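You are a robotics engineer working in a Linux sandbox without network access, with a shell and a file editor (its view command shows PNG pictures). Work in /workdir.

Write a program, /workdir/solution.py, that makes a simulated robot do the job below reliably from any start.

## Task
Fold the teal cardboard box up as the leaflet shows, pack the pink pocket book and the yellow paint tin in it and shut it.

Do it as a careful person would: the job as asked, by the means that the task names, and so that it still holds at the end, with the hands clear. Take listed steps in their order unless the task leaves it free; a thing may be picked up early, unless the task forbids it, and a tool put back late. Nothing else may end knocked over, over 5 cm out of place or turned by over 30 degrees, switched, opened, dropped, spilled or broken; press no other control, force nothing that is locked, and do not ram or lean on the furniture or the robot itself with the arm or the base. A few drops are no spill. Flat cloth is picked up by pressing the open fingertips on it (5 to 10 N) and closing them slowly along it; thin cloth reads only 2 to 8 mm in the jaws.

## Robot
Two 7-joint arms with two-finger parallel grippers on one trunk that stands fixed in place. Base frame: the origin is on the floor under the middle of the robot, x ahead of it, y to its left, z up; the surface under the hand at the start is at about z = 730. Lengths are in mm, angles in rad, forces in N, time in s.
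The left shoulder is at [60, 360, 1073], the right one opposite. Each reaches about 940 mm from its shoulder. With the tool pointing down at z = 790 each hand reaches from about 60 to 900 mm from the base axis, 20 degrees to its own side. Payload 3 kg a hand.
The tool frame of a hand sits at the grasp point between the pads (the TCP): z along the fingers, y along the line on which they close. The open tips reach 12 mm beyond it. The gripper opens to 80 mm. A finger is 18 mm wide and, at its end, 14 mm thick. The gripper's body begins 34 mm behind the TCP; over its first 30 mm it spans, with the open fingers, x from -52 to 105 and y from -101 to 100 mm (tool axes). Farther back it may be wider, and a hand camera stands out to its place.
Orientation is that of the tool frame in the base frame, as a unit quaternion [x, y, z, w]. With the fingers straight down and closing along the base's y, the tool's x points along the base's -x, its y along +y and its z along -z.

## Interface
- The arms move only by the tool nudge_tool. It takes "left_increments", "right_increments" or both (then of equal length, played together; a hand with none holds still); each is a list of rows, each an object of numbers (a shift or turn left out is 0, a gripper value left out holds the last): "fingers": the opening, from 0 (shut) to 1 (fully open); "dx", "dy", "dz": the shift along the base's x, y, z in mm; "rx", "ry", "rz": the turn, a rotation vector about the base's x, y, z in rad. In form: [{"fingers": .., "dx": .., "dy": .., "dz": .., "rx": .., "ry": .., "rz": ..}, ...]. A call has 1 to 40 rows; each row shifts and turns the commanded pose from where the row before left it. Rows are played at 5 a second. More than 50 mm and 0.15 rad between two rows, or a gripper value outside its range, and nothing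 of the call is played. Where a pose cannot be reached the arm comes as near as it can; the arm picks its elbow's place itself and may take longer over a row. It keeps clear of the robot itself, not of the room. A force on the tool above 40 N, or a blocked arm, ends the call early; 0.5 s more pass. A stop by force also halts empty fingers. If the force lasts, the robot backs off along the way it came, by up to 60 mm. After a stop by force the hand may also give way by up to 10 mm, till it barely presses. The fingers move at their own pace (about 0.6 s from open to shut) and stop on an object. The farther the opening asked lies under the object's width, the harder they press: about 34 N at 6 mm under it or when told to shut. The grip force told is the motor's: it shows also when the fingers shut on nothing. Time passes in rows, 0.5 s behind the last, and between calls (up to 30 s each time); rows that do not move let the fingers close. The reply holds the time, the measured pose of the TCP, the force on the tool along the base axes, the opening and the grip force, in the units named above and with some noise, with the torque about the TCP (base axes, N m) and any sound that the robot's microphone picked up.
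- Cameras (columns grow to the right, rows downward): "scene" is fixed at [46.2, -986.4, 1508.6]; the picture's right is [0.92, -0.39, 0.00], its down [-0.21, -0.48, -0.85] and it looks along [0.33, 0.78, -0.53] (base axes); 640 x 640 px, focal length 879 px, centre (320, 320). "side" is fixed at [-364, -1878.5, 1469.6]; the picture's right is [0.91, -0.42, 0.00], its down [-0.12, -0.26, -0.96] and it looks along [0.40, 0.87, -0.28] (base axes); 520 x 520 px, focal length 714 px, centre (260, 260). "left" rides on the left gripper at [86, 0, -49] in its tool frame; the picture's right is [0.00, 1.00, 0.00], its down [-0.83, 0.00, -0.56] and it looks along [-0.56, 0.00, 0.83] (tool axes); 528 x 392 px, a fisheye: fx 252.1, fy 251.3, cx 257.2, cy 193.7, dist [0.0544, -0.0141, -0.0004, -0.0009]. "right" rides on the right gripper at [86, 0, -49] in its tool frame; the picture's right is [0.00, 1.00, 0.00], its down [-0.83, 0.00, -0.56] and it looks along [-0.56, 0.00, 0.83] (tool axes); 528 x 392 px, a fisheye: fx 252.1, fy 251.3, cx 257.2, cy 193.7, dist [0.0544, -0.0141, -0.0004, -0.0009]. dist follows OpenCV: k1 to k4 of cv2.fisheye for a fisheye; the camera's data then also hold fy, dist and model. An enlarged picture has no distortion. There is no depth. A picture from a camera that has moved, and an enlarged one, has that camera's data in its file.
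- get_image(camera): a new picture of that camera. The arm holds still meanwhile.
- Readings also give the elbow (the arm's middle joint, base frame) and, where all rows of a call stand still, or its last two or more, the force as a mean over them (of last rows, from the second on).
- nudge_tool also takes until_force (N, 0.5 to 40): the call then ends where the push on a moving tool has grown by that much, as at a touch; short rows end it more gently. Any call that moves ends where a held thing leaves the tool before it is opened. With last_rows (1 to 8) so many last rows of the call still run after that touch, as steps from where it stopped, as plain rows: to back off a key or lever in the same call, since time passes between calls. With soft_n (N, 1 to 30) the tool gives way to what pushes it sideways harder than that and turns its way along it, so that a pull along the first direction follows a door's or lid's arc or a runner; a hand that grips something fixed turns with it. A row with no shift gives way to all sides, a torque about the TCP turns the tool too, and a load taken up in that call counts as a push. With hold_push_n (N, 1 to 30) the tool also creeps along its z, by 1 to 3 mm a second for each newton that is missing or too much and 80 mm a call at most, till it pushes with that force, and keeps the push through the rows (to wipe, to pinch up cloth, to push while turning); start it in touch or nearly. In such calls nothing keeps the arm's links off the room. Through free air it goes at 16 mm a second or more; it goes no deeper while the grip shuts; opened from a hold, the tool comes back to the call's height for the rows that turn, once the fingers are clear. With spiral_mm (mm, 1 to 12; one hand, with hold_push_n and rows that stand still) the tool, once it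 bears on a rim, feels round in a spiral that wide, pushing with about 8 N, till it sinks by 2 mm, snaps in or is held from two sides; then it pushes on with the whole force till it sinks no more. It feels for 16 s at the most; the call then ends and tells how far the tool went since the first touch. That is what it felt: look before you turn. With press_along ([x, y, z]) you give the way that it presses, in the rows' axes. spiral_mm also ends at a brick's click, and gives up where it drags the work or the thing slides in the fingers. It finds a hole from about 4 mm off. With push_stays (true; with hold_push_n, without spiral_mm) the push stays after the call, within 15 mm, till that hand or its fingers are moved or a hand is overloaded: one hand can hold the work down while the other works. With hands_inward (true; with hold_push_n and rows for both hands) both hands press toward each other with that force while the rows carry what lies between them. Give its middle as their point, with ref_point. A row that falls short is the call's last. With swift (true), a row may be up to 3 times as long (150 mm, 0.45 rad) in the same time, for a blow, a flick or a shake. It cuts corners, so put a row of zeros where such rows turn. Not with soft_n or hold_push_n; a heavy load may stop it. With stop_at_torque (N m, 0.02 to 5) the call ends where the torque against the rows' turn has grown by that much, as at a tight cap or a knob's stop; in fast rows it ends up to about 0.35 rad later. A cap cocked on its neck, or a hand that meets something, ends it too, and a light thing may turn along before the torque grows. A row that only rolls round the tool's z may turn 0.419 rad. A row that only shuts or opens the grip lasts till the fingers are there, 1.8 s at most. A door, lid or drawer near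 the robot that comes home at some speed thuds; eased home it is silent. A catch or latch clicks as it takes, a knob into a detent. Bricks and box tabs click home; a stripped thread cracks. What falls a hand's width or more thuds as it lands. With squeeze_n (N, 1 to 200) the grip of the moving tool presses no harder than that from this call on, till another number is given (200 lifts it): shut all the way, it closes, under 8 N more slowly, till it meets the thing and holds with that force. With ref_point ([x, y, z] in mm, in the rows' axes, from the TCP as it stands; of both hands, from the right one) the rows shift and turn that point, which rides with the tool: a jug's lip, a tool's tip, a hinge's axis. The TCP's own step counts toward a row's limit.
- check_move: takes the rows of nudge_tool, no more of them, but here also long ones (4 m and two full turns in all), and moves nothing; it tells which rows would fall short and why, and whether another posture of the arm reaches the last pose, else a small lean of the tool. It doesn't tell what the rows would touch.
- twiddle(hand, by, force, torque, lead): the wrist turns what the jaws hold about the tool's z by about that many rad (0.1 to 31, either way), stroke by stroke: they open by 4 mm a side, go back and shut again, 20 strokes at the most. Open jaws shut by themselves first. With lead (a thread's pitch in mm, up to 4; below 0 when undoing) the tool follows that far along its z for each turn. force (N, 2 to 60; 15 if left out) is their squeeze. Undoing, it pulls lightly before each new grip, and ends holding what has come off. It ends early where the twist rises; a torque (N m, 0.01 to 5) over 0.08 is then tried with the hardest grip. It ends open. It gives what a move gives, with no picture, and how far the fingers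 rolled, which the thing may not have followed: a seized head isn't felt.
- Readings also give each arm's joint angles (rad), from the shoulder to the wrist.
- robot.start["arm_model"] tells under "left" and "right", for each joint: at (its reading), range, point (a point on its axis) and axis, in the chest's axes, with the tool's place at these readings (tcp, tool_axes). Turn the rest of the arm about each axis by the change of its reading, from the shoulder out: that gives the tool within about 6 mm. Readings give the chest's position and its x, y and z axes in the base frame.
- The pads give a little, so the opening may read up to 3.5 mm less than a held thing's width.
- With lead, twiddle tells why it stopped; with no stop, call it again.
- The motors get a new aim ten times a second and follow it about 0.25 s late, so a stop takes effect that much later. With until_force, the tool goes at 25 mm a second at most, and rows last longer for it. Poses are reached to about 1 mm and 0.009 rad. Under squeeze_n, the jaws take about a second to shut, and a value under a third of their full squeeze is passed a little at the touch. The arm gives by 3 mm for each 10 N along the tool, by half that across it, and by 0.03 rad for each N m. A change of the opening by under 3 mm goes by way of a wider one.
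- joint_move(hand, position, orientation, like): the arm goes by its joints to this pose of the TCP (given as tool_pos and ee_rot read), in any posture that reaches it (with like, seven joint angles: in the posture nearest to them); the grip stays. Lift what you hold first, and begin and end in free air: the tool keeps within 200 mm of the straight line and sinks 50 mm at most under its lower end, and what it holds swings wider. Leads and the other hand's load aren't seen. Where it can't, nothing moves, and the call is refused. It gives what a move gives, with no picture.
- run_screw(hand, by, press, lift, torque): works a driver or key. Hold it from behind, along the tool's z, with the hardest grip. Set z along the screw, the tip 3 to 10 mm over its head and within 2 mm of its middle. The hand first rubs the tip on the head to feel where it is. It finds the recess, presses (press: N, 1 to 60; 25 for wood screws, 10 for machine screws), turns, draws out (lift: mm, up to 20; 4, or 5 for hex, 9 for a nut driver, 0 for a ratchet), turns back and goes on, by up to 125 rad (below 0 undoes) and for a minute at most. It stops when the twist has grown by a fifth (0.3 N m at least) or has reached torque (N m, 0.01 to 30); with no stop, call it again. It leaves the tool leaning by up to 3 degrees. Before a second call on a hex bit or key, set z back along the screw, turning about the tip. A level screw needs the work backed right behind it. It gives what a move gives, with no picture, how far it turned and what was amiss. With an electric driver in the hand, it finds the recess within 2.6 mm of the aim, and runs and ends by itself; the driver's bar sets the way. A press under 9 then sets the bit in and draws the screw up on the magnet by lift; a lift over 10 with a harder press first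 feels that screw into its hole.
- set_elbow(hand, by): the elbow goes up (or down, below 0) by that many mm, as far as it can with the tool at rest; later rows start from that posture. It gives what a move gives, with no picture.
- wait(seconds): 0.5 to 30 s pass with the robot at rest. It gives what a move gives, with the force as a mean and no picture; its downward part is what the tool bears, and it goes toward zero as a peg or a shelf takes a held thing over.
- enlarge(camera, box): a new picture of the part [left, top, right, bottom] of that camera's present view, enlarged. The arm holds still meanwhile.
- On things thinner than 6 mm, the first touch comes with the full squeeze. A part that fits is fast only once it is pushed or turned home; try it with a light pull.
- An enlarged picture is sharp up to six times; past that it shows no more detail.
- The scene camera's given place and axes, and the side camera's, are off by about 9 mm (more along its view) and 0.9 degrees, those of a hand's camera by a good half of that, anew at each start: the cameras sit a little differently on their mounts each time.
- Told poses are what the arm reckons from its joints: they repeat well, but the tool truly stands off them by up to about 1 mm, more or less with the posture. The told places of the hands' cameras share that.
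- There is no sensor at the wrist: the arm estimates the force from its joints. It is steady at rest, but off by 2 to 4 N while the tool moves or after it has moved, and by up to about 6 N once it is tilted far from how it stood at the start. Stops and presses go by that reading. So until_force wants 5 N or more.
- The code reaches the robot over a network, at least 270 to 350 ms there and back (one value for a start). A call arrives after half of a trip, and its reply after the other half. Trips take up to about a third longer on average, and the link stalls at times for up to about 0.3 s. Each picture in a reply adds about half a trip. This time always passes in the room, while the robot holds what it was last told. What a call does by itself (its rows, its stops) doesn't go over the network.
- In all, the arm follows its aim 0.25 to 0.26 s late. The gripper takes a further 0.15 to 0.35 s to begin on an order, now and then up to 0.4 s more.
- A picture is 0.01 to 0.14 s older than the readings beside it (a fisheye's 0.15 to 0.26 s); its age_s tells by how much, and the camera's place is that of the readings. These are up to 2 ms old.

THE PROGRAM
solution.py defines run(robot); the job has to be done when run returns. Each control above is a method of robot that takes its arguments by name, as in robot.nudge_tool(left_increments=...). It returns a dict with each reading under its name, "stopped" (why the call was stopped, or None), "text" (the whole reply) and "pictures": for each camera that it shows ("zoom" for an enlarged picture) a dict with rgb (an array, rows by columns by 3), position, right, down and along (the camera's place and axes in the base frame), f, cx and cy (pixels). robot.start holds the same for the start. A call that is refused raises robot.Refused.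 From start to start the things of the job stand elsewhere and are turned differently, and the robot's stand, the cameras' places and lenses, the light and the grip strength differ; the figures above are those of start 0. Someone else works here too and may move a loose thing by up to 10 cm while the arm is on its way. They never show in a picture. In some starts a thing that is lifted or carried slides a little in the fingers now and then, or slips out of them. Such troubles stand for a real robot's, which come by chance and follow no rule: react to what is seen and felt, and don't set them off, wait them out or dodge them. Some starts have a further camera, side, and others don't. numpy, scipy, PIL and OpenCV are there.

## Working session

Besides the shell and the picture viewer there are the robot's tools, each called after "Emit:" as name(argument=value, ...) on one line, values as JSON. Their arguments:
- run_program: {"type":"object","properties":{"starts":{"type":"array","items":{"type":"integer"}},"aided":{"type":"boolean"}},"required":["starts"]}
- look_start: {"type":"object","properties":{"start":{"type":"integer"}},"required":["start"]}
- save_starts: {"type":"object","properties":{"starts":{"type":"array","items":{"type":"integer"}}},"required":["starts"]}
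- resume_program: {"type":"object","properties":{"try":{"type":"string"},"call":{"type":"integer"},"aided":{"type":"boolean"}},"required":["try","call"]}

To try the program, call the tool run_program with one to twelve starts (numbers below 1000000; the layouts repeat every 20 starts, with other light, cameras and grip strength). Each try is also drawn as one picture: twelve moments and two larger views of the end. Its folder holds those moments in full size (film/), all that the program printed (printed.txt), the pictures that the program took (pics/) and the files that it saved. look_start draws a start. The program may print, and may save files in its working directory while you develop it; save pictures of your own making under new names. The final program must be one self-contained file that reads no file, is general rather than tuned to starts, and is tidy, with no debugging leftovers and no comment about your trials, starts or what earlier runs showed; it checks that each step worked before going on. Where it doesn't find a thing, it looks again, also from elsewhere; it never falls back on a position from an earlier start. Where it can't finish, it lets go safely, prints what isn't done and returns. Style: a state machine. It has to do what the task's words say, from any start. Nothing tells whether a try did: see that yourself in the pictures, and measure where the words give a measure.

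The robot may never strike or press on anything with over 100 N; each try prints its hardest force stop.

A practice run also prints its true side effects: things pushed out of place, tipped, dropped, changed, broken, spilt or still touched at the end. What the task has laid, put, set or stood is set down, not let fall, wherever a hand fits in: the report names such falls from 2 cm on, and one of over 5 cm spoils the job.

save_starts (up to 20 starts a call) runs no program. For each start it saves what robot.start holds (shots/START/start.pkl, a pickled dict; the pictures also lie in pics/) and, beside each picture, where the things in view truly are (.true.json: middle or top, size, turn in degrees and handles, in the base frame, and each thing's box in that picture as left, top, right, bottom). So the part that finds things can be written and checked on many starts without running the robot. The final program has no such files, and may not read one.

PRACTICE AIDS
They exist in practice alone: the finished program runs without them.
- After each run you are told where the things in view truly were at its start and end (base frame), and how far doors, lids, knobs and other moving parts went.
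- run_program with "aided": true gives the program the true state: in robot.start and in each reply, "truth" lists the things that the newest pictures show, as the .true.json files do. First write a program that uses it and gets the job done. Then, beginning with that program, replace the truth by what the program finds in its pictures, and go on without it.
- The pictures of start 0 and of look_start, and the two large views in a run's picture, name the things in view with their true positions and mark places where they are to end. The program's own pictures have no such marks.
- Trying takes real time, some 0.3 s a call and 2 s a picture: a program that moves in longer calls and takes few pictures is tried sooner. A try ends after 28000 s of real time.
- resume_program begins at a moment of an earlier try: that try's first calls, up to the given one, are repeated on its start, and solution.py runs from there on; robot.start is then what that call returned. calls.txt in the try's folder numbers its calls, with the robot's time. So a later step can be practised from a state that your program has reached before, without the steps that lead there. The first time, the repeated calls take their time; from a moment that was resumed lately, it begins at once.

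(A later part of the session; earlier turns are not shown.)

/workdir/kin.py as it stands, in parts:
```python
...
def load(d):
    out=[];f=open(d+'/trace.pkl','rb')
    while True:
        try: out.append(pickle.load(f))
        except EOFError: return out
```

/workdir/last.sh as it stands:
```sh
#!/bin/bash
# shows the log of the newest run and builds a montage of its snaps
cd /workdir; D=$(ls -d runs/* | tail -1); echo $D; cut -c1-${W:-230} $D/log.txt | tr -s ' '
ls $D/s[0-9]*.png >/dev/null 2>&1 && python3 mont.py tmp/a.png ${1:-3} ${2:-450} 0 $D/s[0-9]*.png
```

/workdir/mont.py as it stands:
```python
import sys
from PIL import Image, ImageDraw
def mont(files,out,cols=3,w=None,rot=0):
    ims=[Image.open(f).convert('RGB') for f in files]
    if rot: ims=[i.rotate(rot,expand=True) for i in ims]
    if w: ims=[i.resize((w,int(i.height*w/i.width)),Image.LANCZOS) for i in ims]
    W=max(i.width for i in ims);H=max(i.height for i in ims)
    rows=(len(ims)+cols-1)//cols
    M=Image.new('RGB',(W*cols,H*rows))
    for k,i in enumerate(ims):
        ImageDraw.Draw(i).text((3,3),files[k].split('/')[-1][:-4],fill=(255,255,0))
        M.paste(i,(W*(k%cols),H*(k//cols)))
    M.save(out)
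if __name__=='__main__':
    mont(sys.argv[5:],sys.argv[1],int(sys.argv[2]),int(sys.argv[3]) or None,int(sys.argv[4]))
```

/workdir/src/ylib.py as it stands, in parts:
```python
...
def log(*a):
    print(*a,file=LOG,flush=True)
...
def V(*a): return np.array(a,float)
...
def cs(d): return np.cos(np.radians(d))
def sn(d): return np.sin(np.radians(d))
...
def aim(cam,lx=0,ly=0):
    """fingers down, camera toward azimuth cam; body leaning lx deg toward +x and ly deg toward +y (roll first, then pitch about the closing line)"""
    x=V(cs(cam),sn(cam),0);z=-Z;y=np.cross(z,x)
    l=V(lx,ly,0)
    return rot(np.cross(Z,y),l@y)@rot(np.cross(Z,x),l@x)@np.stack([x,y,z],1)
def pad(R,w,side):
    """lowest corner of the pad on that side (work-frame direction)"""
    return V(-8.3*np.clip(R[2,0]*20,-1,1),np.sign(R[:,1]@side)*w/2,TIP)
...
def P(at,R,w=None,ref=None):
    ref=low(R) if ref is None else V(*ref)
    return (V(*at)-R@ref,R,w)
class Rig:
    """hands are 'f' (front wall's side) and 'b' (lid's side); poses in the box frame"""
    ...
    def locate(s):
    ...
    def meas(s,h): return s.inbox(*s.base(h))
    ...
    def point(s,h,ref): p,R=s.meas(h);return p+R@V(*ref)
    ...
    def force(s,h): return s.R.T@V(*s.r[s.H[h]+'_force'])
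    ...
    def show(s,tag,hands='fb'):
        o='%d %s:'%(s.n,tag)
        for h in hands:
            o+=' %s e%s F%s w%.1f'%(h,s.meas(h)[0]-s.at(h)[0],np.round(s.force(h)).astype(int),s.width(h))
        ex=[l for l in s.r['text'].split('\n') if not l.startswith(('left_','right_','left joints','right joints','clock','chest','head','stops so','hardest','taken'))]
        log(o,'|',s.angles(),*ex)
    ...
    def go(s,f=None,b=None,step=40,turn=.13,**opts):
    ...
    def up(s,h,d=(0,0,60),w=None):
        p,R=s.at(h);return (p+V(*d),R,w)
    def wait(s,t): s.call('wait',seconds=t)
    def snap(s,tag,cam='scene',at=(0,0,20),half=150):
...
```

Emit:
run_program(starts=[16], aided=true)

```text
start 16: the program ran to its end; ended at 294 s after 57 calls; force stops 0; side effects: bx is still touched; bx left side is still touched; picture: runs/022_start16/film.png
truly, at the start (base frame, mm): teal cardboard box middle [464.0, -48.0, 731.0], turned 3.0 degrees; pink pocket book middle [451.0, 388.0, 740.0], turned 88.0 degrees; teal cardboard box inside top [464.0, -47.0, 733.0], turned 3.0 degrees; yellow paint tin middle [569.0, 335.0, 739.0], turned -33.0 degrees; teal cardboard box right front ear middle [574.0, -145.0, 731.0], turned to -0.0 degrees (shut 90.0, open 0.0); teal cardboard box front wall middle [469.0, -149.0, 731.0], turned to -0.0 degrees (shut 90.0, open 0.0); teal cardboard box wall top middle [470.0, -176.0, 731.0], turned to -0.0 degrees (shut 90.0, open 0.0); teal cardboard box inner wall middle [472.0, -203.0, 731.0], turned to 0.0 degrees (shut 90.0, open 0.0); teal cardboard box right side middle [569.0, -43.0, 731.0], turned to -0.0 degrees (shut 90.0, open 0.0); teal cardboard box left front ear middle [364.0, -156.0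, 731.0], turned to -0.0 degrees (shut 90.0, open 0.0); teal cardboard box left side middle [358.0, -54.0, 731.0], turned to -0.0 degrees (shut 90.0, open 0.0); teal cardboard box right back ear middle [564.0, 57.0, 731.0], turned to 0.0 degrees (shut 90.0, open 0.0); teal cardboard box back wall middle [459.0, 52.0, 731.0], turned to -0.0 degrees (shut 90.0, open 0.0); teal cardboard box lid flap middle [449.0, 239.0, 731.0], turned to 0.0 degrees (shut 90.0, open 0.0); box leaflet middle [810.0, -33.0, 863.0], turned -80.0 degrees; teal cardboard box lid middle [454.0, 148.0, 731.0], turned to 0.0 degrees (shut 90.0, open 0.0)
truly, at the end (base frame, mm): teal cardboard box middle [472.0, -50.0, 731.0], turned 3.0 degrees; pink pocket book middle [451.0, 388.0, 740.0], turned 88.0 degrees; teal cardboard box inside top [472.0, -48.0, 733.0], turned 3.0 degrees; yellow paint tin middle [569.0, 335.0, 739.0], turned -33.0 degrees; teal cardboard box right side middle [577.0, -44.0, 732.0], turned to -0.0 degrees (shut 90.0, open 0.0); teal cardboard box left side middle [382.0, -55.0, 754.0], turned to 69.0 degrees (shut 90.0, open 0.0); teal cardboard box back wall middle [466.0, 51.0, 731.0], turned to 0.2 degrees (shut 90.0, open 0.0); teal cardboard box right front ear middle [582.0, -147.0, 732.0], turned to 0.1 degrees (shut 90.0, open 0.0); teal cardboard box left back ear middle [376.0, 45.0, 754.0], turned to 0.0 degrees (shut 90.0, open 0.0); teal cardboard box right back ear middle [572.0, 56.0, 732.0], turned to 0.1 degrees (shut 90.0, open 0.0); teal cardboard box front wall middle [477.0, -151.0, 732.0], turned to 0.0 degrees (shut 90.0, open 0.0); teal cardboard box left front ear middle [387.0, -157.0, 754.0], turned to 0.0 degrees (shut 90.0, open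 0.0); teal cardboard box wall top middle [478.0, -178.0, 732.0], turned to 0.0 degrees (shut 90.0, open 0.0); teal cardboard box inner wall middle [480.0, -205.0, 732.0], turned to 0.0 degrees (shut 90.0, open 0.0); teal cardboard box lid middle [461.0, 146.0, 732.0], turned to -0.1 degrees (shut 90.0, open 0.0); teal cardboard box left lid wing middle [366.0, 144.0, 732.0], turned to 0.0 degrees (shut 90.0, open 0.0)
truly, parts that move: teal cardboard box right front ear turns from 90 (shut) to 0 (open) degrees: -0 at the start, -0 to 0.1 on the way, 0.1 at the end; teal cardboard box front wall turns from 90 (shut) to 0 (open) degrees: -0 at the start, -0 to 0.2 on the way, 0 at the end; teal cardboard box wall top turns from 90 (shut) to 0 (open) degrees: -0 at the start, -0 to -0 on the way, 0 at the end; teal cardboard box inner wall turns from 90 (shut) to 0 (open) degrees: 0 at the start, 0 to 0 on the way, 0 at the end; teal cardboard box right side turns from 90 (shut) to 0 (open) degrees: -0 at the start, -0.1 to 0.2 on the way, -0 at the end; teal cardboard box left front ear turns from 90 (shut) to 0 (open) degrees: -0 at the start, -0 to -0 on the way, 0 at the end; teal cardboard box left side turns from 90 (shut) to 0 (open) degrees: -0 at the start, -0 to 120.1 on the way, 69 at the end; teal cardboard box right back ear turns from 90 (shut) to 0 (open) degrees: 0 at the start, 0 to 0.1 on the way, 0.1 at the end
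```

```bash
cd /workdir; W=300 ./last.sh
```

```text
runs/022_start16
2 SHORT: f e[-0.3 0.7 36.9] F[0 1 1] w79.9 b e[-0.4 -0.4 49.2] F[ 1 0 -2] w79.9 | box [0 0 1] y3 t0 left hand out of reach, approached as far as the arm can: row 7 (row 7: the arm would meet the other arm; short by 8.0 mm and 0.0 rad)
3 down: f e[-0.4 -0.2 0.8] F[ 0 -1 2] w79.9 b e[0.2 0. 6.3] F[ 0 3 16] w79.9 | box [0 0 1] y3 t0 
z0 -0.33904305234652554
4 edge: f e[-2.4 0.2 0.2] F[-4 0 1] w79.9 b e[0.3 0. 6.3] F[ 0 3 15] w79.9 | box [0 0 1] y3 t0 
edge 129.37566595164472 2.5
5 arc6: f e[-1.7 0.1 0.2] F[-4 -1 -2] w79.9 b e[ 0.5 -0.1 6.3] F[ 0 3 15] w79.9 | box [0 0 1] y3 t0 ls=7
6 arc12: f e[-1.8 0.1 -0.9] F[-5 -1 -2] w79.9 b e[ 0.7 -0.1 6.3] F[ 0 3 15] w79.9 | box [0 0 1] y3 t0 ls=12
7 arc24: f e[0.4 0.2 0.5] F[ 0 0 -1] w79.9 b e[ 0.7 -0.1 6.1] F[ 0 3 15] w79.9 | box [1 0 1] y3 t0 
9 edge: f e[-2.9 0.5 0.7] F[-7 -1 3] w79.9 b e[ 0.8 -0.1 6.1] F[ 0 3 15] w79.9 | box [1 0 1] y3 t0 
edge 128.4210161730542 4
10 arc6: f e[-2.7 -0. 0.1] F[-7 0 -1] w79.9 b e[ 1.8 -0.1 6.2] F[ 1 3 14] w79.9 | box [2 0 1] y3 t0 ls=6
11 arc12: f e[-2.5 -0.1 -0.1] F[-6 -1 -3] w79.9 b e[ 2. -0. 6.2] F[ 2 2 14] w79.9 | box [2 0 1] y3 t0 ls=12
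12 arc24: f e[-0.3 0.2 0.6] F[0 0 0] w79.9 b e[ 2. -0.1 6.2] F[ 2 2 16] w79.9 | box [2 0 1] y3 t0 
14 edge: f e[-3.1 0.9 1.1] F[-6 0 2] w79.9 b e[ 2. -0.1 6.2] F[ 3 2 15] w79.9 | box [2 0 1] y3 t0 
edge 127.07989685559592 5.5
15 arc6: f e[-3.7 0.5 -0.7] F[-9 -1 -1] w79.9 b e[2.9 0.2 6. ] F[ 5 2 15] w79.9 | box [3 0 1] y4 t0 ls=5
16 arc12: f e[-3.4 0.3 -0.7] F[-9 -2 -3] w79.9 b e[3.1 0.2 6. ] F[ 6 2 15] w79.9 | box [4 0 1] y4 t0 ls=11
17 arc24: f e[-3.3 0.5 -0.4] F[-8 -2 -3] w79.9 b e[3.3 0.3 6. ] F[ 6 2 14] w79.9 | box [4 0 1] y4 t0 ls=22
18 arc50: f e[-5.6 -0.2 1.3] F[-15 -2 5] w80.2 b e[4.3 0.3 6.3] F[ 8 2 13] w79.2 | box [5 0 1] y4 t0 ls=38
19 arc90: f e[-0.7 0.9 1.2] F[-4 0 2] w79.9 b e[4.4 0.3 6.3] F[ 8 2 13] w79.2 | box [6 0 1] y4 t0 ls=84
20 grip: f e[0.3 0.6 1.4] F[0 1 6] w2.4 b e[3.8 0.2 6.2] F[ 7 4 16] w79.2 | box [5 0 1] y4 t0 ls=86
21 free: f e[-0.1 0.3 1.5] F[1 0 3] w2.4 b e[-0.6 0.6 -1.4] F[ 1 1 -1] w79.9 | box [ 5 -2 2] y3 t0 ls=86
22 rolled: f e[0.5 0.5 2.6] F[0 1 7] w2.4 | box [ 4 -2 1] y3 t0 ls=119
[-0.15, -0.41, 0.24]
waited 1.430511474609375e-06 [-0.15, -0.41, 0.24] 118.9 55.8
24 open: f e[ 0.3 -0.1 1.1] F[1 1 0] w49.4 | box [16 0 2] y4 t0 ls=63
26 rolled: f e[4. 1.3 6.3] F[ 3 1 14] w2.4 | box [ 6 -3 1] y2 t0 ls=119
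[-0.22, -0.44, 0.14]
waited 37.479816913604736 [-0.29, -0.18, 0.01] 119.4 97.0
28 open: f e[0.4 0.7 1. ] F[ 0 -1 1] w50.4 | box [12 -1 2] y4 t0 ls=71
30 rolled: f e[1.5 1. 3.2] F[-1 4 9] w2.4 | box [ 4 -2 1] y3 t0 ls=120
[-0.08, -0.45, 0.27]
waited 39.674901485443115 [0.21, -0.22, -0.05] 120.1 137.8
32 open: f e[-0. 1. 0.6] F[0 0 0] w50.4 | box [10 -1 2] y4 t0 ls=71
34 rolled: f e[1. 1.2 3.2] F[ 0 -2 10] w2.4 | box [ 4 -3 1] y3 t0 ls=120
[-0.15, -0.45, 0.1]
waited 40.328152894973755 [0.36, -0.44, -0.06] 119.8 178.4
36 open: f e[0.3 0.8 0.9] F[0 1 1] w49.4 | box [10 -1 1] y4 t0 ls=71
38 rolled: f e[1.4 1.2 3.2] F[-1 1 9] w2.4 | box [ 4 -2 1] y3 t0 ls=120
[-0.17, -0.29, 0.08]
waited 36.43404841423035 [-0.25, -0.21, 0.35] 120.1 219.1
40 open: f e[0.3 1.4 1.3] F[0 1 2] w50.2 | box [11 0 2] y4 t0 ls=71
42 rolled: f e[1.3 1.5 3.4] F[-1 2 9] w2.4 | box [ 4 -2 1] y3 t0 ls=120
[-0.25, -0.42, 0.04]
waited 37.93954396247864 [-0.15, -0.21, 0.22] 119.9 258.9
44 open: f e[0.5 2. 1.5] F[1 0 1] w49.4 | box [11 0 1] y4 t0 ls=71
47 end: f e[-0.3 1.3 1.7] F[0 0 0] w50.2 b e[-0.5 0.4 -1.2] F[ 2 1 -3] w79.9 | box [ 6 -1 2] y3 t0 ls=71
48 down: f e[0.1 1.5 1.7] F[0 1 3] w79.9 b e[-1.9 0.3 6.9] F[-5 4 19] w79.7 | box [ 1 -1 1] y3 t0 ls=70
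z0 0.927783766363147
49 edge: f e[2.7 0.7 2.6] F[5 0 2] w79.9 b e[-1.8 0.2 6.9] F[-3 3 19] w79.9 | box [ 1 -1 1] y3 t0 ls=70
edge 129.89281626697704 2.5
50 arc6: f e[0.2 1.3 1.5] F[0 1 1] w79.9 b e[-1.7 0.2 6.9] F[-3 3 18] w79.9 | box [ 1 -1 1] y3 t0 ls=70
52 edge: f e[1. 0.9 2.7] F[ 2 -1 5] w79.9 b e[-1.6 0.1 6.9] F[-3 3 19] w79.9 | box [ 1 -1 1] y3 t0 ls=69
edge 126.69726016003138 4
53 arc6: f e[0.1 0.6 1.7] F[1 0 0] w79.9 b e[-1.6 0.1 6.9] F[-3 3 19] w79.9 | box [ 1 -1 1] y3 t0 ls=69
55 edge: f e[0.6 0.8 2.9] F[4 1 4] w79.9 b e[-1.4 -0. 6.9] F[-4 3 19] w79.9 | box [ 1 -1 1] y3 t0 ls=69
edge 124.72833092498051 5.5
56 arc6: f e[-0.7 1.5 2. ] F[ 0 0 -1] w79.9 b e[-1.4 -0. 6.9] F[-4 4 20] w79.9 | box [ 2 -1 1] y3 t0 ls=69
```

```bash
cd /workdir; cat > src/e5.py <<'E'
def side(g,s,name):
    RH=aim(90,0,22)
    g.locate()
    R=aim(-90,3*s,-15);ref=pad(R,80,s*X);y=-22
    g.go(b=[P((-20*s,25,80),RH,80),20,P((-20*s,25,10),RH,80),3,P((-20*s,25,-7),RH,80)],
         f=[P((137*s,y,80),R,80,ref),20,P((137*s,y,7),R,80,ref),3,P((137*s,y,-3),R,80,ref),P((137*s,y,-3),R,80,ref),P((137*s,y,-3),R,80,ref),2,P((125*s,y,-3),R,80,ref)]);g.show('edge')
    e,_,z0=np.abs(g.point('f',ref));z0=g.point('f',ref)[2];log('edge',e,z0)
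    pre=5;hx=e-48
    def arc(a): return P((s*(hx+(48-pre)*cs(a)+1.5*sn(a)),y,z0+(48-pre)*sn(a)),R,80,ref)
    g.go(f=[arc(a) for a in np.arange(-3,46,4)]);g.show('picked')
    g.go(f=[arc(a) for a in(37,29,21)]+[P((s*(hx+50),y,z0+14),R,80,ref),P((s*(hx+54),y,z0+8),R,80,ref)]);g.show('rest')
    R2=aim(-90,12*s,-15)
    def at(a):
        w=np.interp(a,(30,90),(80,30));Rr=aim(-90,np.interp(a,(30,90),(12,3))*s,-15)
        if a<90: p=(hx+48*cs(a)+1.5*sn(a)-2,z0+max(2.5,1.5+48*sn(a)-12))
        else: p=(hx+36*cs(a)+1.5*sn(a)-2*sn(a),z0+1.5+36*sn(a)-1.5*cs(a)+2*cs(a))
        return P((s*p[0],y,p[1]),Rr,w,pad(Rr,w,s*X))
    g.go(f=[P((s*(hx+54),y,z0+3),R2,80,ref)]+[at(a) for a in range(15,50,5)]);g.show('45')
    g.go(f=[at(a) for a in range(50,131,8)]);g.show('130')
    for a in(140,145,150,155):
        g.go(f=[at(a)]);g.show(str(a))
    g.wait(5);g.show('held')
    g.go(f=[at(a) for a in range(150,69,-10)]);g.show('back')
    g.go(f=g.up('f',(0,0,50)),b=[5,g.up('b',(0,0,15)),40,g.up('b',(0,0,90))]);g.show('end')
def run(robot):
    g=Rig(robot)
    g.go(b=P((20,120,200),aim(90,0,22),80),f=P((-90,-60,200),aim(-90,0,-15),80))
    for s,name in((-1,'left side'),(1,'right side')):
        side(g,s,name)
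    g.snap('end')
E
cat src/ylib.py src/e5.py > solution.py
```

```text
(no output)
```

Emit:
run_program(starts=[16], aided=true)

```text
start 16: the program ran to its end; ended at 23 s after 6 calls; force stops 1, the hardest at 40 N; side effects: bx is still touched; bx left side is still touched; picture: runs/023_start16/film.png
truly, at the start (base frame, mm): teal cardboard box middle [464.0, -48.0, 731.0], turned 3.0 degrees; pink pocket book middle [451.0, 388.0, 740.0], turned 88.0 degrees; teal cardboard box inside top [464.0, -47.0, 733.0], turned 3.0 degrees; yellow paint tin middle [569.0, 335.0, 739.0], turned -33.0 degrees; teal cardboard box right front ear middle [574.0, -145.0, 731.0], turned to -0.0 degrees (shut 90.0, open 0.0); teal cardboard box front wall middle [469.0, -149.0, 731.0], turned to -0.0 degrees (shut 90.0, open 0.0); teal cardboard box wall top middle [470.0, -176.0, 731.0], turned to -0.0 degrees (shut 90.0, open 0.0); teal cardboard box inner wall middle [472.0, -203.0, 731.0], turned to 0.0 degrees (shut 90.0, open 0.0); teal cardboard box right side middle [569.0, -43.0, 731.0], turned to -0.0 degrees (shut 90.0, open 0.0); teal cardboard box left front ear middle [364.0, -156.0, 731.0], turned to -0.0 degrees (shut 90.0, open 0.0); teal cardboard box left side middle [358.0, -54.0, 731.0], turned to -0.0 degrees (shut 90.0, open 0.0); teal cardboard box right back ear middle [564.0, 57.0, 731.0], turned to 0.0 degrees (shut 90.0, open 0.0); teal cardboard box back wall middle [459.0, 52.0, 731.0], turned to -0.0 degrees (shut 90.0, open 0.0); teal cardboard box lid flap middle [449.0, 239.0, 731.0], turned to 0.0 degrees (shut 90.0, open 0.0); box leaflet middle [810.0, -33.0, 863.0], turned -80.0 degrees; teal cardboard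 box lid middle [454.0, 148.0, 731.0], turned to 0.0 degrees (shut 90.0, open 0.0)
truly, at the end (base frame, mm): teal cardboard box middle [491.0, -43.0, 731.0], turned 6.0 degrees; pink pocket book middle [451.0, 388.0, 740.0], turned 88.0 degrees; teal cardboard box inside top [491.0, -42.0, 733.0], turned 6.0 degrees; yellow paint tin middle [569.0, 335.0, 739.0], turned -33.0 degrees; teal cardboard box left side middle [400.0, -53.0, 754.0], turned to 67.0 degrees (shut 90.0, open 0.0); teal cardboard box back wall middle [480.0, 57.0, 732.0], turned to 0.0 degrees (shut 90.0, open 0.0); teal cardboard box left front ear middle [411.0, -155.0, 754.0], turned to -0.0 degrees (shut 90.0, open 0.0); teal cardboard box right side middle [596.0, -32.0, 732.0], turned to 1.2 degrees (shut 90.0, open 0.0); teal cardboard box left back ear middle [390.0, 47.0, 754.0], turned to 0.1 degrees (shut 90.0, open 0.0); teal cardboard box front wall middle [501.0, -144.0, 731.0], turned to 0.1 degrees (shut 90.0, open 0.0); teal cardboard box right back ear middle [585.0, 67.0, 732.0], turned to 0.1 degrees (shut 90.0, open 0.0); teal cardboard box wall top middle [504.0, -171.0, 732.0], turned to -0.0 degrees (shut 90.0, open 0.0); teal cardboard box right front ear middle [606.0, -134.0, 732.0], turned to 0.1 degrees (shut 90.0, open 0.0); teal cardboard box inner wall middle [507.0, -198.0, 732.0], turned to -0.0 degrees (shut 90.0, open 0.0); teal cardboard box lid middle [470.0, 152.0, 732.0], turned to -0.0 degrees (shut 90.0, open 0.0); teal cardboard box right lid wing middle [565.0, 165.0, 732.0], turned to 0.4 degrees (shut 90.0, open 0.0)
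truly, parts that move: teal cardboard box right front ear turns from 90 (shut) to 0 (open) degrees: -0 at the start, -0 to 0.1 on the way, 0.1 at the end; teal cardboard box front wall turns from 90 (shut) to 0 (open) degrees: -0 at the start, -0 to 0.1 on the way, 0.1 at the end; teal cardboard box wall top turns from 90 (shut) to 0 (open) degrees: -0 at the start, -0 to -0 on the way, -0 at the end; teal cardboard box inner wall turns from 90 (shut) to 0 (open) degrees: 0 at the start, 0 to 0 on the way, -0 at the end; teal cardboard box right side turns from 90 (shut) to 0 (open) degrees: -0 at the start, -0 to 1.2 on the way, 1.2 at the end; teal cardboard box left front ear turns from 90 (shut) to 0 (open) degrees: -0 at the start, -0 to -0 on the way, -0 at the end; teal cardboard box left side turns from 90 (shut) to 0 (open) degrees: -0 at the start, -0 to 67 on the way, 67 at the end; teal cardboard box right back ear turns from 90 (shut) to 0 (open) degrees: 0 at the start, 0 to 0.1 on the way, 0.1 at the end
```

```bash
cd /workdir; W=300 ./last.sh
```

```text
runs/023_start16
2 edge: f e[-3. 0.5 1.6] F[-8 -2 6] w79.9 b e[ 0.7 -0.6 10.2] F[ 0 4 20] w79.9 | box [1 0 1] y3 t0 
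edge 127.95794750245796 -1.4133065270338285
3 picked: f e[-4.8 -0.1 -0.4] F[-10 -1 2] w79.9 b e[ 2.6 -0.4 10.3] F[ 3 2 19] w79.9 | box [3 0 1] y3 t0 ls=38
4 rest: f e[-0.5 0.9 0.6] F[-1 0 1] w79.9 b e[ 2.6 -0.4 10.3] F[ 3 3 19] w79.9 | box [3 0 1] y3 t0 ls=16
5 45: f e[-2.3 0.5 0.1] F[-4 0 -1] w68.4 b e[ 2.9 -0.4 10.3] F[ 3 4 20] w79.7 | box [3 0 1] y3 t0 ls=37
6 STOP: f e[-10.9 1.1 7.3] F[-1 0 1] w50.4 b e[ 6.4 0.7 11.1] F[2 2 2] w79.9 | box [26 3 2] y6 t0 ls=63 rs=1 stopped in row 11 (right hand): the force on the tool passed its limit at 40 N (the readings are from after the stop); the commanded pose is now the measured one
```

```bash
cd /workdir; cat > src/e6.py <<'E'
SG={'f':-1,'b':1};OT={'f':'b','b':'f'}
def pick_side(g,h,edge=129.5,L=48,yc=0):
    s=SG[h];o=OT[h]
    RH=aim(-90*s,0,-18*s);H=lambda z:P((-20*s,yc-26*s,z),RH,80)
    R=aim(90*s,3*s,18*s);ref=pad(R,80,s*X);y=yc+26*s;F=lambda x,z:P((x*s,y,z),R,80,ref)
    g.go(**{o:[H(35),12,H(10),3,H(-7)],h:[F(edge+7,35),12,F(edge+7,7),3,F(edge+7,-3),F(edge+7,-3),F(edge+7,-3),2,F(edge-4.5,-3)]});g.show('edge')
    e,_,z0=g.point(h,ref);e*=s;log('edge',e,z0)
    pre=5;hx=e-L
    def arc(a): return F(hx+(L-pre)*cs(a)+1.5*sn(a),z0+(L-pre)*sn(a))
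    g.go(**{h:[arc(a) for a in np.arange(-3,54,4)]});g.show('picked')
    g.go(**{h:[arc(a) for a in(45,37,29)]+[F(hx+L+2,z0+20),F(hx+L+4,35)],o:[H(-7)]*5+[H(0),H(10),H(35)]});g.show('rest')
def squeeze(g,hx=81.5,L=48,yc=0,tops=(140,145,150),hold=10):
    def at(h,a,out=0,up=0):
        s=SG[h];w=np.interp(a,(40,90),(80,30));R=aim(90*s,3*s,18*s)
        if a<87: p=(hx+L*cs(a)+1.5*sn(a),1.5+L*sn(a)-1.5*cs(a)-8)
        else: p=(hx+(L-8)*cs(a)+1.5*sn(a),1.5+(L-8)*sn(a)-1.5*cs(a))
        return P((s*(p[0]+out),yc+24*s,max(3,p[1])+up),R,w,pad(R,w,s*X))
    g.go(**{h:[at(h,0,5,30),12,at(h,0,5),3]+[at(h,a) for a in range(10,50,5)] for h in 'fb'});g.show('45')
    g.go(**{h:[at(h,a) for a in range(50,91,8)] for h in 'fb'});g.show('90')
    g.go(**{h:[at(h,a) for a in range(98,131,8)] for h in 'fb'});g.show('130')
    for a in tops:
        g.go(**{h:at(h,a) for h in 'fb'});g.show(str(a))
    g.wait(hold);g.show('held')
    g.go(**{h:[at(h,a) for a in range(tops[-1]-10,69,-10)]+[at(h,70,0,50)] for h in 'fb'});g.show('end')
def run(robot):
    g=Rig(robot)
    g.go(b=P((20,90,120),aim(90,0,18),80),f=P((-90,-60,120),aim(-90,0,-18),80))
    for h in 'fb':
        g.locate();pick_side(g,h)
    g.locate();squeeze(g)
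    g.snap('end')
E
cat src/ylib.py src/e6.py > solution.py
```

```text
(no output)
```

Emit:
run_program(starts=[16], aided=true)

```text
start 16: the program ran to its end; ended at 53 s after 16 calls; force stops 0; side effects: none; picture: runs/024_start16/film.png
truly, at the start (base frame, mm): teal cardboard box middle [464.0, -48.0, 731.0], turned 3.0 degrees; pink pocket book middle [451.0, 388.0, 740.0], turned 88.0 degrees; teal cardboard box inside top [464.0, -47.0, 733.0], turned 3.0 degrees; yellow paint tin middle [569.0, 335.0, 739.0], turned -33.0 degrees; teal cardboard box right front ear middle [574.0, -145.0, 731.0], turned to -0.0 degrees (shut 90.0, open 0.0); teal cardboard box front wall middle [469.0, -149.0, 731.0], turned to -0.0 degrees (shut 90.0, open 0.0); teal cardboard box wall top middle [470.0, -176.0, 731.0], turned to -0.0 degrees (shut 90.0, open 0.0); teal cardboard box inner wall middle [472.0, -203.0, 731.0], turned to 0.0 degrees (shut 90.0, open 0.0); teal cardboard box right side middle [569.0, -43.0, 731.0], turned to -0.0 degrees (shut 90.0, open 0.0); teal cardboard box left front ear middle [364.0, -156.0, 731.0], turned to -0.0 degrees (shut 90.0, open 0.0); teal cardboard box left side middle [358.0, -54.0, 731.0], turned to -0.0 degrees (shut 90.0, open 0.0); teal cardboard box right back ear middle [564.0, 57.0, 731.0], turned to 0.0 degrees (shut 90.0, open 0.0); teal cardboard box back wall middle [459.0, 52.0, 731.0], turned to -0.0 degrees (shut 90.0, open 0.0); teal cardboard box lid flap middle [449.0, 239.0, 731.0], turned to 0.0 degrees (shut 90.0, open 0.0); box leaflet middle [810.0, -33.0, 863.0], turned -80.0 degrees; teal cardboard box lid middle [454.0, 148.0, 731.0], turned to 0.0 degrees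 (shut 90.0, open 0.0)
truly, at the end (base frame, mm): teal cardboard box middle [477.0, -42.0, 732.0], turned 8.0 degrees; pink pocket book middle [451.0, 388.0, 740.0], turned 88.0 degrees; teal cardboard box inside top [477.0, -40.0, 733.0], turned 8.0 degrees; yellow paint tin middle [569.0, 335.0, 739.0], turned -33.0 degrees; teal cardboard box left side middle [376.0, -56.0, 743.0], turned to 29.0 degrees (shut 90.0, open 0.0); teal cardboard box right side middle [582.0, -28.0, 734.0], turned to 6.9 degrees (shut 90.0, open 0.0); teal cardboard box left front ear middle [389.0, -157.0, 743.0], turned to -0.0 degrees (shut 90.0, open 0.0); teal cardboard box right back ear middle [568.0, 71.0, 734.0], turned to 0.0 degrees (shut 90.0, open 0.0); teal cardboard box left back ear middle [362.0, 43.0, 743.0], turned to 0.1 degrees (shut 90.0, open 0.0); teal cardboard box back wall middle [464.0, 58.0, 732.0], turned to -0.0 degrees (shut 90.0, open 0.0); teal cardboard box right front ear middle [595.0, -129.0, 734.0], turned to -0.1 degrees (shut 90.0, open 0.0); teal cardboard box front wall middle [491.0, -142.0, 732.0], turned to 0.1 degrees (shut 90.0, open 0.0); teal cardboard box wall top middle [494.0, -169.0, 732.0], turned to -0.0 degrees (shut 90.0, open 0.0); teal cardboard box inner wall middle [498.0, -196.0, 732.0], turned to -0.0 degrees (shut 90.0, open 0.0); teal cardboard box right lid wing middle [545.0, 168.0, 732.0], turned to 0.1 degrees (shut 90.0, open 0.0); teal cardboard box lid middle [451.0, 152.0, 732.0], turned to 0.0 degrees (shut 90.0, open 0.0)
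truly, parts that move: teal cardboard box right front ear turns from 90 (shut) to 0 (open) degrees: -0 at the start, -0.1 to -0 on the way, -0.1 at the end; teal cardboard box front wall turns from 90 (shut) to 0 (open) degrees: -0 at the start, -0 to 0.5 on the way, 0.1 at the end; teal cardboard box wall top turns from 90 (shut) to 0 (open) degrees: -0 at the start, -0 to -0 on the way, -0 at the end; teal cardboard box inner wall turns from 90 (shut) to 0 (open) degrees: 0 at the start, 0 to 0 on the way, -0 at the end; teal cardboard box right side turns from 90 (shut) to 0 (open) degrees: -0 at the start, -0 to 17.1 on the way, 6.9 at the end; teal cardboard box left front ear turns from 90 (shut) to 0 (open) degrees: -0 at the start, -0 to -0 on the way, -0 at the end; teal cardboard box left side turns from 90 (shut) to 0 (open) degrees: -0 at the start, -0 to 54.1 on the way, 29 at the end; teal cardboard box right back ear turns from 90 (shut) to 0 (open) degrees: 0 at the start, 0 to 0.1 on the way, 0 at the end
```

```bash
cd /workdir; W=300 ./last.sh
```

```text
runs/024_start16
2 edge: f e[-3.3 -0.2 1.7] F[-10 0 8] w79.9 b e[ 1.2 -0. 10. ] F[-2 6 24] w79.9 | box [ 1 -1 1] y3 t0 
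edge 128.32997945295102 -1.3606523992854207
3 picked: f e[-4.7 -0.7 -0.3] F[-11 -2 7] w79.9 b e[ 2.7 0.1 10. ] F[ 3 3 22] w79.9 | box [ 3 -1 1] y3 t0 ls=46
4 rest: f e[-0. -0.1 -0.2] F[0 0 0] w79.9 b e[ 0.4 0.9 -0.5] F[ 1 2 -2] w79.9 | box [1 0 1] y3 t0 ls=20
5 edge: f e[-0.1 -0.4 9.7] F[-6 0 29] w79.9 b e[4.6 1.4 3.2] F[10 3 3] w79.9 | box [0 0 1] y3 t0 ls=20
edge 129.84165797886374 0.7821793025136223
6 picked: f e[-0.3 -0.3 9.7] F[-6 0 30] w79.9 b e[0. 1.2 0.1] F[ 1 4 -1] w79.9 | box [0 0 1] y3 t0 ls=20 rs=6
7 rest: f e[-0.4 0. 0.3] F[0 0 0] w79.9 b e[ 0. 0.5 -0. ] F[1 2 0] w79.9 | box [0 0 1] y3 t0 ls=20 rs=6
8 45: f e[-2.1 -0.6 -0.7] F[-4 -1 -1] w76.1 b e[2.6 1.6 0.7] F[ 6 3 -1] w76.1 | box [-7 0 7] y4 t3 ls=54 rs=17
9 90: f e[-0.3 0. 0.2] F[0 1 0] w30.0 b e[0.3 1.1 0.4] F[3 3 0] w30.0 | box [12 5 2] y8 t0 ls=29 rs=7
10 130: f e[-0.5 -0.5 0.3] F[0 0 0] w30.0 b e[-0. 0.5 0.2] F[2 1 0] w30.0 | box [12 5 2] y8 t0 ls=29 rs=7
11 140: f e[-0.2 -0.8 -0.2] F[1 1 1] w30.0 b e[0.1 1.1 0.2] F[2 2 0] w30.0 | box [12 5 2] y8 t0 ls=29 rs=7
12 145: f e[0. 0.1 0.2] F[ 1 -1 0] w30.0 b e[0.1 1.1 0.5] F[2 2 0] w30.0 | box [12 5 2] y8 t0 ls=29 rs=7
13 150: f e[-0.4 0.5 -0.2] F[-1 0 1] w30.0 b e[0.2 0.6 0.2] F[ 1 1 -1] w30.0 | box [12 5 2] y8 t0 ls=29 rs=7
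14 held: f e[-0.5 0.4 -0.1] F[0 0 0] w30.0 b e[0.3 0.7 0.3] F[ 1 1 -1] w30.0 | box [12 5 2] y8 t0 ls=29 rs=7
15 end: f e[-0.6 -0.4 -0.5] F[1 0 2] w50.2 b e[-0. 0.8 -0.1] F[ 1 2 -2] w50.2 | box [12 5 2] y8 t0 ls=29 rs=7
```

```bash
cd /workdir; python3 - <<'E'
from kin import *
L=load('runs/024_start16')
for i,h in((1,'right'),(1,'left'),(4,'left'),(4,'right')):
    r=L[i][2];p=np.array(r[h+'_tool_pos']);R=Rot.from_quat(r[h+'_ee_rot']).as_matrix()
    print(i,h,'roll',np.degrees(np.arcsin(R[2,1])),'pitch',np.degrees(np.arcsin(R[2,0])),r[h+'_torque'],r[h+'_force'])
    for y,z in((-53.2,11.3),(-40,12.2),(40,12.2),(53.2,11.3)): print('   ',p+R@[8.3,y,z]-[0,0,730])
E
```

```text
1 right roll -3.0372576752451583 pitch -17.882559419316532 [-0.32, -0.24, 0.06] [-9.9, -0.6, 8.4]
    [429.89 -76.48   4.43]
    [416.76 -76.92   2.88]
    [336.99 -81.28  -1.36]
    [323.8  -82.28  -1.2 ]
1 left roll 0.09992938624636287 pitch -18.15430180317968 [0.01, 0.09, 0.01] [-2.0, 6.0, 23.8]
    [430.47 -23.7    3.78]
    [443.67 -23.29   2.95]
    [523.56 -19.15   3.09]
    [536.73 -18.18   3.97]
4 left roll -2.0814811509417037 pitch -18.079802800913622 [-0.11, -0.29, -0.04] [9.9, 3.3, 3.3]
    [500.29 -18.9    5.02]
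    [513.44 -18.42   3.69]
    [593.26 -13.85   0.78]
    [606.44 -12.81   1.16]
4 right roll 0.018100597566549068 pitch -17.739276291131066 [-0.21, 0.17, 0.1] [-5.6, -0.8, 29.2]
    [499.56 -73.34   3.59]
    [486.36 -73.76   2.74]
    [406.47 -78.     2.76]
    [393.31 -78.98   3.63]
```

```bash
cd /workdir; cat > src/e7.py <<'E'
SG={'f':-1,'b':1};OT={'f':'b','b':'f'}
def diag(g,h,name,edge,L,yc,pitch,pre,roll,steps,dy=26):
    s=SG[h];o=OT[h];g.locate();log('---',name,pitch,pre,roll)
    RH=aim(-90*s,0,-22*s);H=lambda z:P((-20*s,yc-dy*s,z),RH,80)
    R=aim(90*s,roll*s,pitch*s);ref=pad(R,80,s*X);y=yc+dy*s;F=lambda x,z:P((x*s,y,z),R,80,ref)
    g.go(**{o:[H(35),12,H(10),3,H(-7)],h:[F(edge+7,35),12,F(edge+7,7),3,F(edge+7,-5),F(edge+7,-5),F(edge+7,-5),2,F(edge-5,-5)]});g.show('edge')
    e,_,z0=g.point(h,ref);e*=s;log('edge',e,z0,'inner',g.point(h,ref*V(1,-1,1))[2])
    hx=e-L
    def arc(a): return F(hx+(L-pre)*cs(a)+1.5*sn(a),z0+(L-pre)*sn(a))
    for A in steps:
        g.go(**{h:[arc(a) for a in A]})
        a=g.a(name);p=g.point(h,ref);f=g.force(h)
        t=((p[2]-1.5)-L*sn(a))/cs(a)
        log(A[-1],'a %.1f tip on face %.2f Fr %.1f Ft %.1f'%(a,t,s*f[0]*cs(a)+f[2]*sn(a),s*f[0]*sn(a)-f[2]*cs(a)))
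    g.go(**{h:[F(hx+L+2,z0+20),F(hx+L+4,35)],o:[H(-7)]*2+[H(0),H(10),H(35)]});g.show('rest')
def run(robot):
    g=Rig(robot)
    diag(g,'b','right side',129.5,48,0,18,5,4.5,[[-4,0],[4],[8],[8]*10,[12],[12]*10,[16],[20],[24],[30]])
    diag(g,'b','right lid wing',117,40,185,0,5,4.5,[[-4,0],[4],[8],[8]*10,[12],[12]*10,[16],[20],[24],[30]],dy=35)
E
cat src/ylib.py src/e7.py > solution.py
```

```text
(no output)
```

Emit:
resume_program(try="024_start16", call=4, aided=true)

```text
start 16: the program ran to its end; ended at 58 s after 24 calls; force stops 0; side effects: none; picture: runs/025_start16/film.png
truly, at the start (base frame, mm): teal cardboard box middle [464.0, -48.0, 731.0], turned 3.0 degrees; pink pocket book middle [451.0, 388.0, 740.0], turned 88.0 degrees; teal cardboard box inside top [464.0, -47.0, 733.0], turned 3.0 degrees; yellow paint tin middle [569.0, 335.0, 739.0], turned -33.0 degrees; teal cardboard box right front ear middle [574.0, -145.0, 731.0], turned to -0.0 degrees (shut 90.0, open 0.0); teal cardboard box front wall middle [469.0, -149.0, 731.0], turned to -0.0 degrees (shut 90.0, open 0.0); teal cardboard box wall top middle [470.0, -176.0, 731.0], turned to -0.0 degrees (shut 90.0, open 0.0); teal cardboard box inner wall middle [472.0, -203.0, 731.0], turned to 0.0 degrees (shut 90.0, open 0.0); teal cardboard box right side middle [569.0, -43.0, 731.0], turned to -0.0 degrees (shut 90.0, open 0.0); teal cardboard box left front ear middle [364.0, -156.0, 731.0], turned to -0.0 degrees (shut 90.0, open 0.0); teal cardboard box left side middle [358.0, -54.0, 731.0], turned to -0.0 degrees (shut 90.0, open 0.0); teal cardboard box right back ear middle [564.0, 57.0, 731.0], turned to 0.0 degrees (shut 90.0, open 0.0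); teal cardboard box back wall middle [459.0, 52.0, 731.0], turned to -0.0 degrees (shut 90.0, open 0.0); teal cardboard box lid flap middle [449.0, 239.0, 731.0], turned to 0.0 degrees (shut 90.0, open 0.0); box leaflet middle [810.0, -33.0, 863.0], turned -80.0 degrees; teal cardboard box lid middle [454.0, 148.0, 731.0], turned to 0.0 degrees (shut 90.0, open 0.0)
truly, at the end (base frame, mm): teal cardboard box middle [466.0, -48.0, 732.0], turned 4.0 degrees; pink pocket book middle [451.0, 388.0, 740.0], turned 88.0 degrees; teal cardboard box inside top [466.0, -46.0, 733.0], turned 4.0 degrees; yellow paint tin middle [569.0, 335.0, 739.0], turned -33.0 degrees; teal cardboard box right lid wing middle [549.0, 157.0, 732.0], turned to 0.3 degrees (shut 90.0, open 0.0); teal cardboard box lid middle [454.0, 148.0, 731.0], turned to 0.0 degrees (shut 90.0, open 0.0); teal cardboard box back wall middle [460.0, 53.0, 732.0], turned to -0.0 degrees (shut 90.0, open 0.0); teal cardboard box left lid wing middle [358.0, 145.0, 732.0], turned to 0.2 degrees (shut 90.0, open 0.0); teal cardboard box left back ear middle [356.0, 46.0, 740.0], turned to 0.1 degrees (shut 90.0, open 0.0); teal cardboard box lid flap middle [448.0, 239.0, 732.0], turned to 0.0 degrees (shut 90.0, open 0.0); teal cardboard box right back ear middle [565.0, 59.0, 732.0], turned to 0.1 degrees (shut 90.0, open 0.0); teal cardboard box left side middle [362.0, -55.0, 740.0], turned to 19.9 degrees (shut 90.0, open 0.0); teal cardboard box right side middle [571.0, -41.0, 732.0], turned to 0.0 degrees (shut 90.0, open 0.0); teal cardboard box front wall middle [472.0, -149.0, 732.0], turned to 0.0 degrees (shut 90.0, open 0.0); teal cardboard box left front ear middle [369.0, -157.0, 740.0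], turned to -0.0 degrees (shut 90.0, open 0.0); teal cardboard box wall top middle [474.0, -176.0, 732.0], turned to -0.0 degrees (shut 90.0, open 0.0)
truly, parts that move: teal cardboard box right front ear turns from 90 (shut) to 0 (open) degrees: -0 at the start, -0 to -0 on the way, -0 at the end; teal cardboard box front wall turns from 90 (shut) to 0 (open) degrees: -0 at the start, -0 to -0 on the way, 0 at the end; teal cardboard box wall top turns from 90 (shut) to 0 (open) degrees: -0 at the start, -0 to -0 on the way, -0 at the end; teal cardboard box inner wall turns from 90 (shut) to 0 (open) degrees: 0 at the start, 0 to 0 on the way, -0 at the end; teal cardboard box right side turns from 90 (shut) to 0 (open) degrees: -0 at the start, -0 to 9.1 on the way, 0 at the end; teal cardboard box left front ear turns from 90 (shut) to 0 (open) degrees: -0 at the start, -0 to -0 on the way, -0 at the end; teal cardboard box left side turns from 90 (shut) to 0 (open) degrees: -0 at the start, -0 to 46.3 on the way, 19.9 at the end; teal cardboard box right back ear turns from 90 (shut) to 0 (open) degrees: 0 at the start, 0 to 0.1 on the way, 0.1 at the end
```

```bash
cd /workdir; W=300 ./last.sh
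```

```text
runs/025_start16
--- right side 18 5 4.5
1 edge: f e[-0. -0.5 9.9] F[-5 0 29] w79.9 b e[5.2 0.1 5.3] F[9 5 7] w79.9 | box [0 0 1] y3 t0 ls=20
edge 130.0623795424953 1.2356406863142517 inner 5.650330043402306
0 a 2.5 tip on face -0.25 Fr 12.2 Ft 0.5
4 a 5.4 tip on face -0.54 Fr 11.3 Ft 2.0
8 a 9.1 tip on face -0.42 Fr 9.9 Ft 3.0
8 a 9.1 tip on face -0.42 Fr 9.3 Ft 2.3
12 a 0.0 tip on face 10.49 Fr 0.7 Ft 2.8
12 a 0.0 tip on face 9.58 Fr 1.2 Ft 1.3
16 a 0.0 tip on face 12.48 Fr -0.5 Ft 0.7
20 a 0.0 tip on face 15.48 Fr 0.7 Ft 0.8
24 a 0.0 tip on face 18.58 Fr 1.9 Ft 1.2
30 a 0.0 tip on face 22.68 Fr 2.4 Ft 1.1
12 rest: f e[-0.3 -0.3 -0.4] F[-1 1 0] w79.9 b e[ 0.1 -0.1 0.8] F[4 1 0] w79.9 | box [0 0 1] y3 t0 ls=20
--- right lid wing 0 5 4.5
13 edge: f e[0.1 0.4 9.8] F[-6 -3 22] w79.9 b e[ 4.9 -0.1 5.4] F[9 3 6] w79.9 | box [0 0 2] y3 t0 ls=20
edge 117.21960249062434 1.2553534911116433 inner 5.783783678379583
0 a 2.7 tip on face -0.13 Fr 10.8 Ft 2.3
4 a 7.0 tip on face -0.48 Fr 9.1 Ft 3.7
8 a 0.3 tip on face 5.26 Fr 0.7 Ft 0.3
8 a 0.3 tip on face 5.42 Fr 1.1 Ft 0.6
12 a 0.3 tip on face 7.52 Fr 0.9 Ft -0.4
12 a 0.3 tip on face 7.52 Fr 1.2 Ft -1.2
16 a 0.3 tip on face 10.12 Fr 1.7 Ft 0.2
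20 a 0.3 tip on face 12.42 Fr 0.9 Ft 0.9
24 a 0.3 tip on face 15.12 Fr -0.4 Ft 1.1
30 a 0.3 tip on face 17.92 Fr 1.1 Ft 0.6
24 rest: f e[-0.9 0.1 0.1] F[ 0 -1 1] w79.9 b e[0.5 0.3 1. ] F[0 2 0] w79.9 | box [1 0 2] y4 t0 ls=20
```

```bash
cd /workdir; cat > src/e8.py <<'E'
def run(robot):
    g=Rig(robot)
    h='b';o='f';s=1
    RH=aim(-90,0,-22);H=lambda z:P((-20,-35,z),RH,80)
    g.go(f=[H(35),12,H(10),3,H(-7)],b=P((150,35,35),aim(90),80))
    for roll in(0,1,2,4,6,10,15):
        R=aim(90,roll,0);ref=pad(R,30,X);F=lambda x,z:P((x,35,z),R,30,ref)
        g.go(b=[F(185,5),3,F(185,-3)])
        p,Rm=g.meas('b')
        log('roll',roll,'%.2f'%np.degrees(np.arcsin(Rm[2,1])),'z %.2f'%g.point('b',ref)[2],g.force('b'))
        g.go(b=F(185,5))
    # narrow side, closed fingers, and outer face: lifting trials
    def trial(tag,R,ref,w,pre=5,press=-4):
        F=lambda x,z:P((x,35,z),R,w,ref)
        g.go(b=[F(140,15),4,F(137,4),3,F(137,press),F(137,press)]);zt=g.point('b',ref)[2]
        g.go(b=[2,F(129.5-pre,press)])
        e,_,z0=g.point('b',ref);o='%s: zt %.2f e %.2f z0 %.2f F%s'%(tag,zt,e,z0,g.force('b'))
        for z in(0,3,6,8):
            g.go(b=[3,F(e-pre-z*z/96,z0+z)]);a=g.a('right side');o+=' | z %.1f a %.1f'%(g.point('b',ref)[2],a)
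            if a<z/2 or a>9: break
        log(o)
        g.go(b=[F(140,15)])
    trial('pad r2.5',aim(90,3.3,0),pad(aim(90),80,X),80)
    trial('pad r2.5 light',aim(90,3.0,0),pad(aim(90),80,X),80,pre=3)
    trial('outer',aim(90),pad(aim(90),26.4,-X),0)
    g.go(b=P((150,35,30),aim(0),0))
    trial('narrow',aim(0),(-8.5,0,12.2),0)
    trial('narrow lean out 4',aim(0,4),(-8.5,0,12.2),0)
    trial('narrow lean in 5',aim(0,-5),(-8.5,0,12.2),0)
E
cat src/ylib.py src/e8.py > solution.py
```

```text
(no output)
```

Emit:
resume_program(try="024_start16", call=4, aided=true)

```text
start 16: the program ran to its end; ended at 107 s after 58 calls; force stops 0; side effects: bx is still touched; picture: runs/026_start16/film.png
truly, at the start (base frame, mm): teal cardboard box middle [464.0, -48.0, 731.0], turned 3.0 degrees; pink pocket book middle [451.0, 388.0, 740.0], turned 88.0 degrees; teal cardboard box inside top [464.0, -47.0, 733.0], turned 3.0 degrees; yellow paint tin middle [569.0, 335.0, 739.0], turned -33.0 degrees; teal cardboard box right front ear middle [574.0, -145.0, 731.0], turned to -0.0 degrees (shut 90.0, open 0.0); teal cardboard box front wall middle [469.0, -149.0, 731.0], turned to -0.0 degrees (shut 90.0, open 0.0); teal cardboard box wall top middle [470.0, -176.0, 731.0], turned to -0.0 degrees (shut 90.0, open 0.0); teal cardboard box inner wall middle [472.0, -203.0, 731.0], turned to 0.0 degrees (shut 90.0, open 0.0); teal cardboard box right side middle [569.0, -43.0, 731.0], turned to -0.0 degrees (shut 90.0, open 0.0); teal cardboard box left front ear middle [364.0, -156.0, 731.0], turned to -0.0 degrees (shut 90.0, open 0.0); teal cardboard box left side middle [358.0, -54.0, 731.0], turned to -0.0 degrees (shut 90.0, open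 0.0); teal cardboard box right back ear middle [564.0, 57.0, 731.0], turned to 0.0 degrees (shut 90.0, open 0.0); teal cardboard box back wall middle [459.0, 52.0, 731.0], turned to -0.0 degrees (shut 90.0, open 0.0); teal cardboard box lid flap middle [449.0, 239.0, 731.0], turned to 0.0 degrees (shut 90.0, open 0.0); box leaflet middle [810.0, -33.0, 863.0], turned -80.0 degrees; teal cardboard box lid middle [454.0, 148.0, 731.0], turned to 0.0 degrees (shut 90.0, open 0.0)
truly, at the end (base frame, mm): teal cardboard box middle [464.0, -48.0, 731.0], turned 4.0 degrees; pink pocket book middle [451.0, 388.0, 740.0], turned 88.0 degrees; teal cardboard box inside top [464.0, -46.0, 733.0], turned 4.0 degrees; yellow paint tin middle [569.0, 335.0, 739.0], turned -33.0 degrees; teal cardboard box right side middle [569.0, -40.0, 731.0], turned to 0.0 degrees (shut 90.0, open 0.0); teal cardboard box front wall middle [471.0, -148.0, 732.0], turned to 0.0 degrees (shut 90.0, open 0.0); teal cardboard box right back ear middle [562.0, 60.0, 732.0], turned to 0.1 degrees (shut 90.0, open 0.0); teal cardboard box left side middle [360.0, -55.0, 740.0], turned to 19.9 degrees (shut 90.0, open 0.0); teal cardboard box wall top middle [473.0, -176.0, 732.0], turned to -0.0 degrees (shut 90.0, open 0.0); teal cardboard box left front ear middle [368.0, -157.0, 740.0], turned to -0.0 degrees (shut 90.0, open 0.0); teal cardboard box inner wall middle [475.0, -202.0, 732.0], turned to -0.0 degrees (shut 90.0, open 0.0); teal cardboard box back wall middle [457.0, 53.0, 731.0], turned to 0.1 degrees (shut 90.0, open 0.0); teal cardboard box right front ear middle [577.0, -142.0, 732.0], turned to 0.0 degrees (shut 90.0, open 0.0); teal cardboard box left back ear middle [353.0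, 45.0, 740.0], turned to 0.1 degrees (shut 90.0, open 0.0); teal cardboard box right lid wing middle [544.0, 158.0, 732.0], turned to -0.0 degrees (shut 90.0, open 0.0); box leaflet middle [829.0, -34.0, 863.0], turned -82.0 degrees
truly, parts that move: teal cardboard box right front ear turns from 90 (shut) to 0 (open) degrees: -0 at the start, -0 to -0 on the way, 0 at the end; teal cardboard box front wall turns from 90 (shut) to 0 (open) degrees: -0 at the start, -0 to -0 on the way, 0 at the end; teal cardboard box wall top turns from 90 (shut) to 0 (open) degrees: -0 at the start, -0 to -0 on the way, -0 at the end; teal cardboard box inner wall turns from 90 (shut) to 0 (open) degrees: 0 at the start, 0 to 0 on the way, -0 at the end; teal cardboard box right side turns from 90 (shut) to 0 (open) degrees: -0 at the start, -0 to 9.5 on the way, 0 at the end; teal cardboard box left front ear turns from 90 (shut) to 0 (open) degrees: -0 at the start, -0 to -0 on the way, -0 at the end; teal cardboard box left side turns from 90 (shut) to 0 (open) degrees: -0 at the start, -0 to 46.3 on the way, 19.9 at the end; teal cardboard box right back ear turns from 90 (shut) to 0 (open) degrees: 0 at the start, 0 to 0.1 on the way, 0.1 at the end
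```

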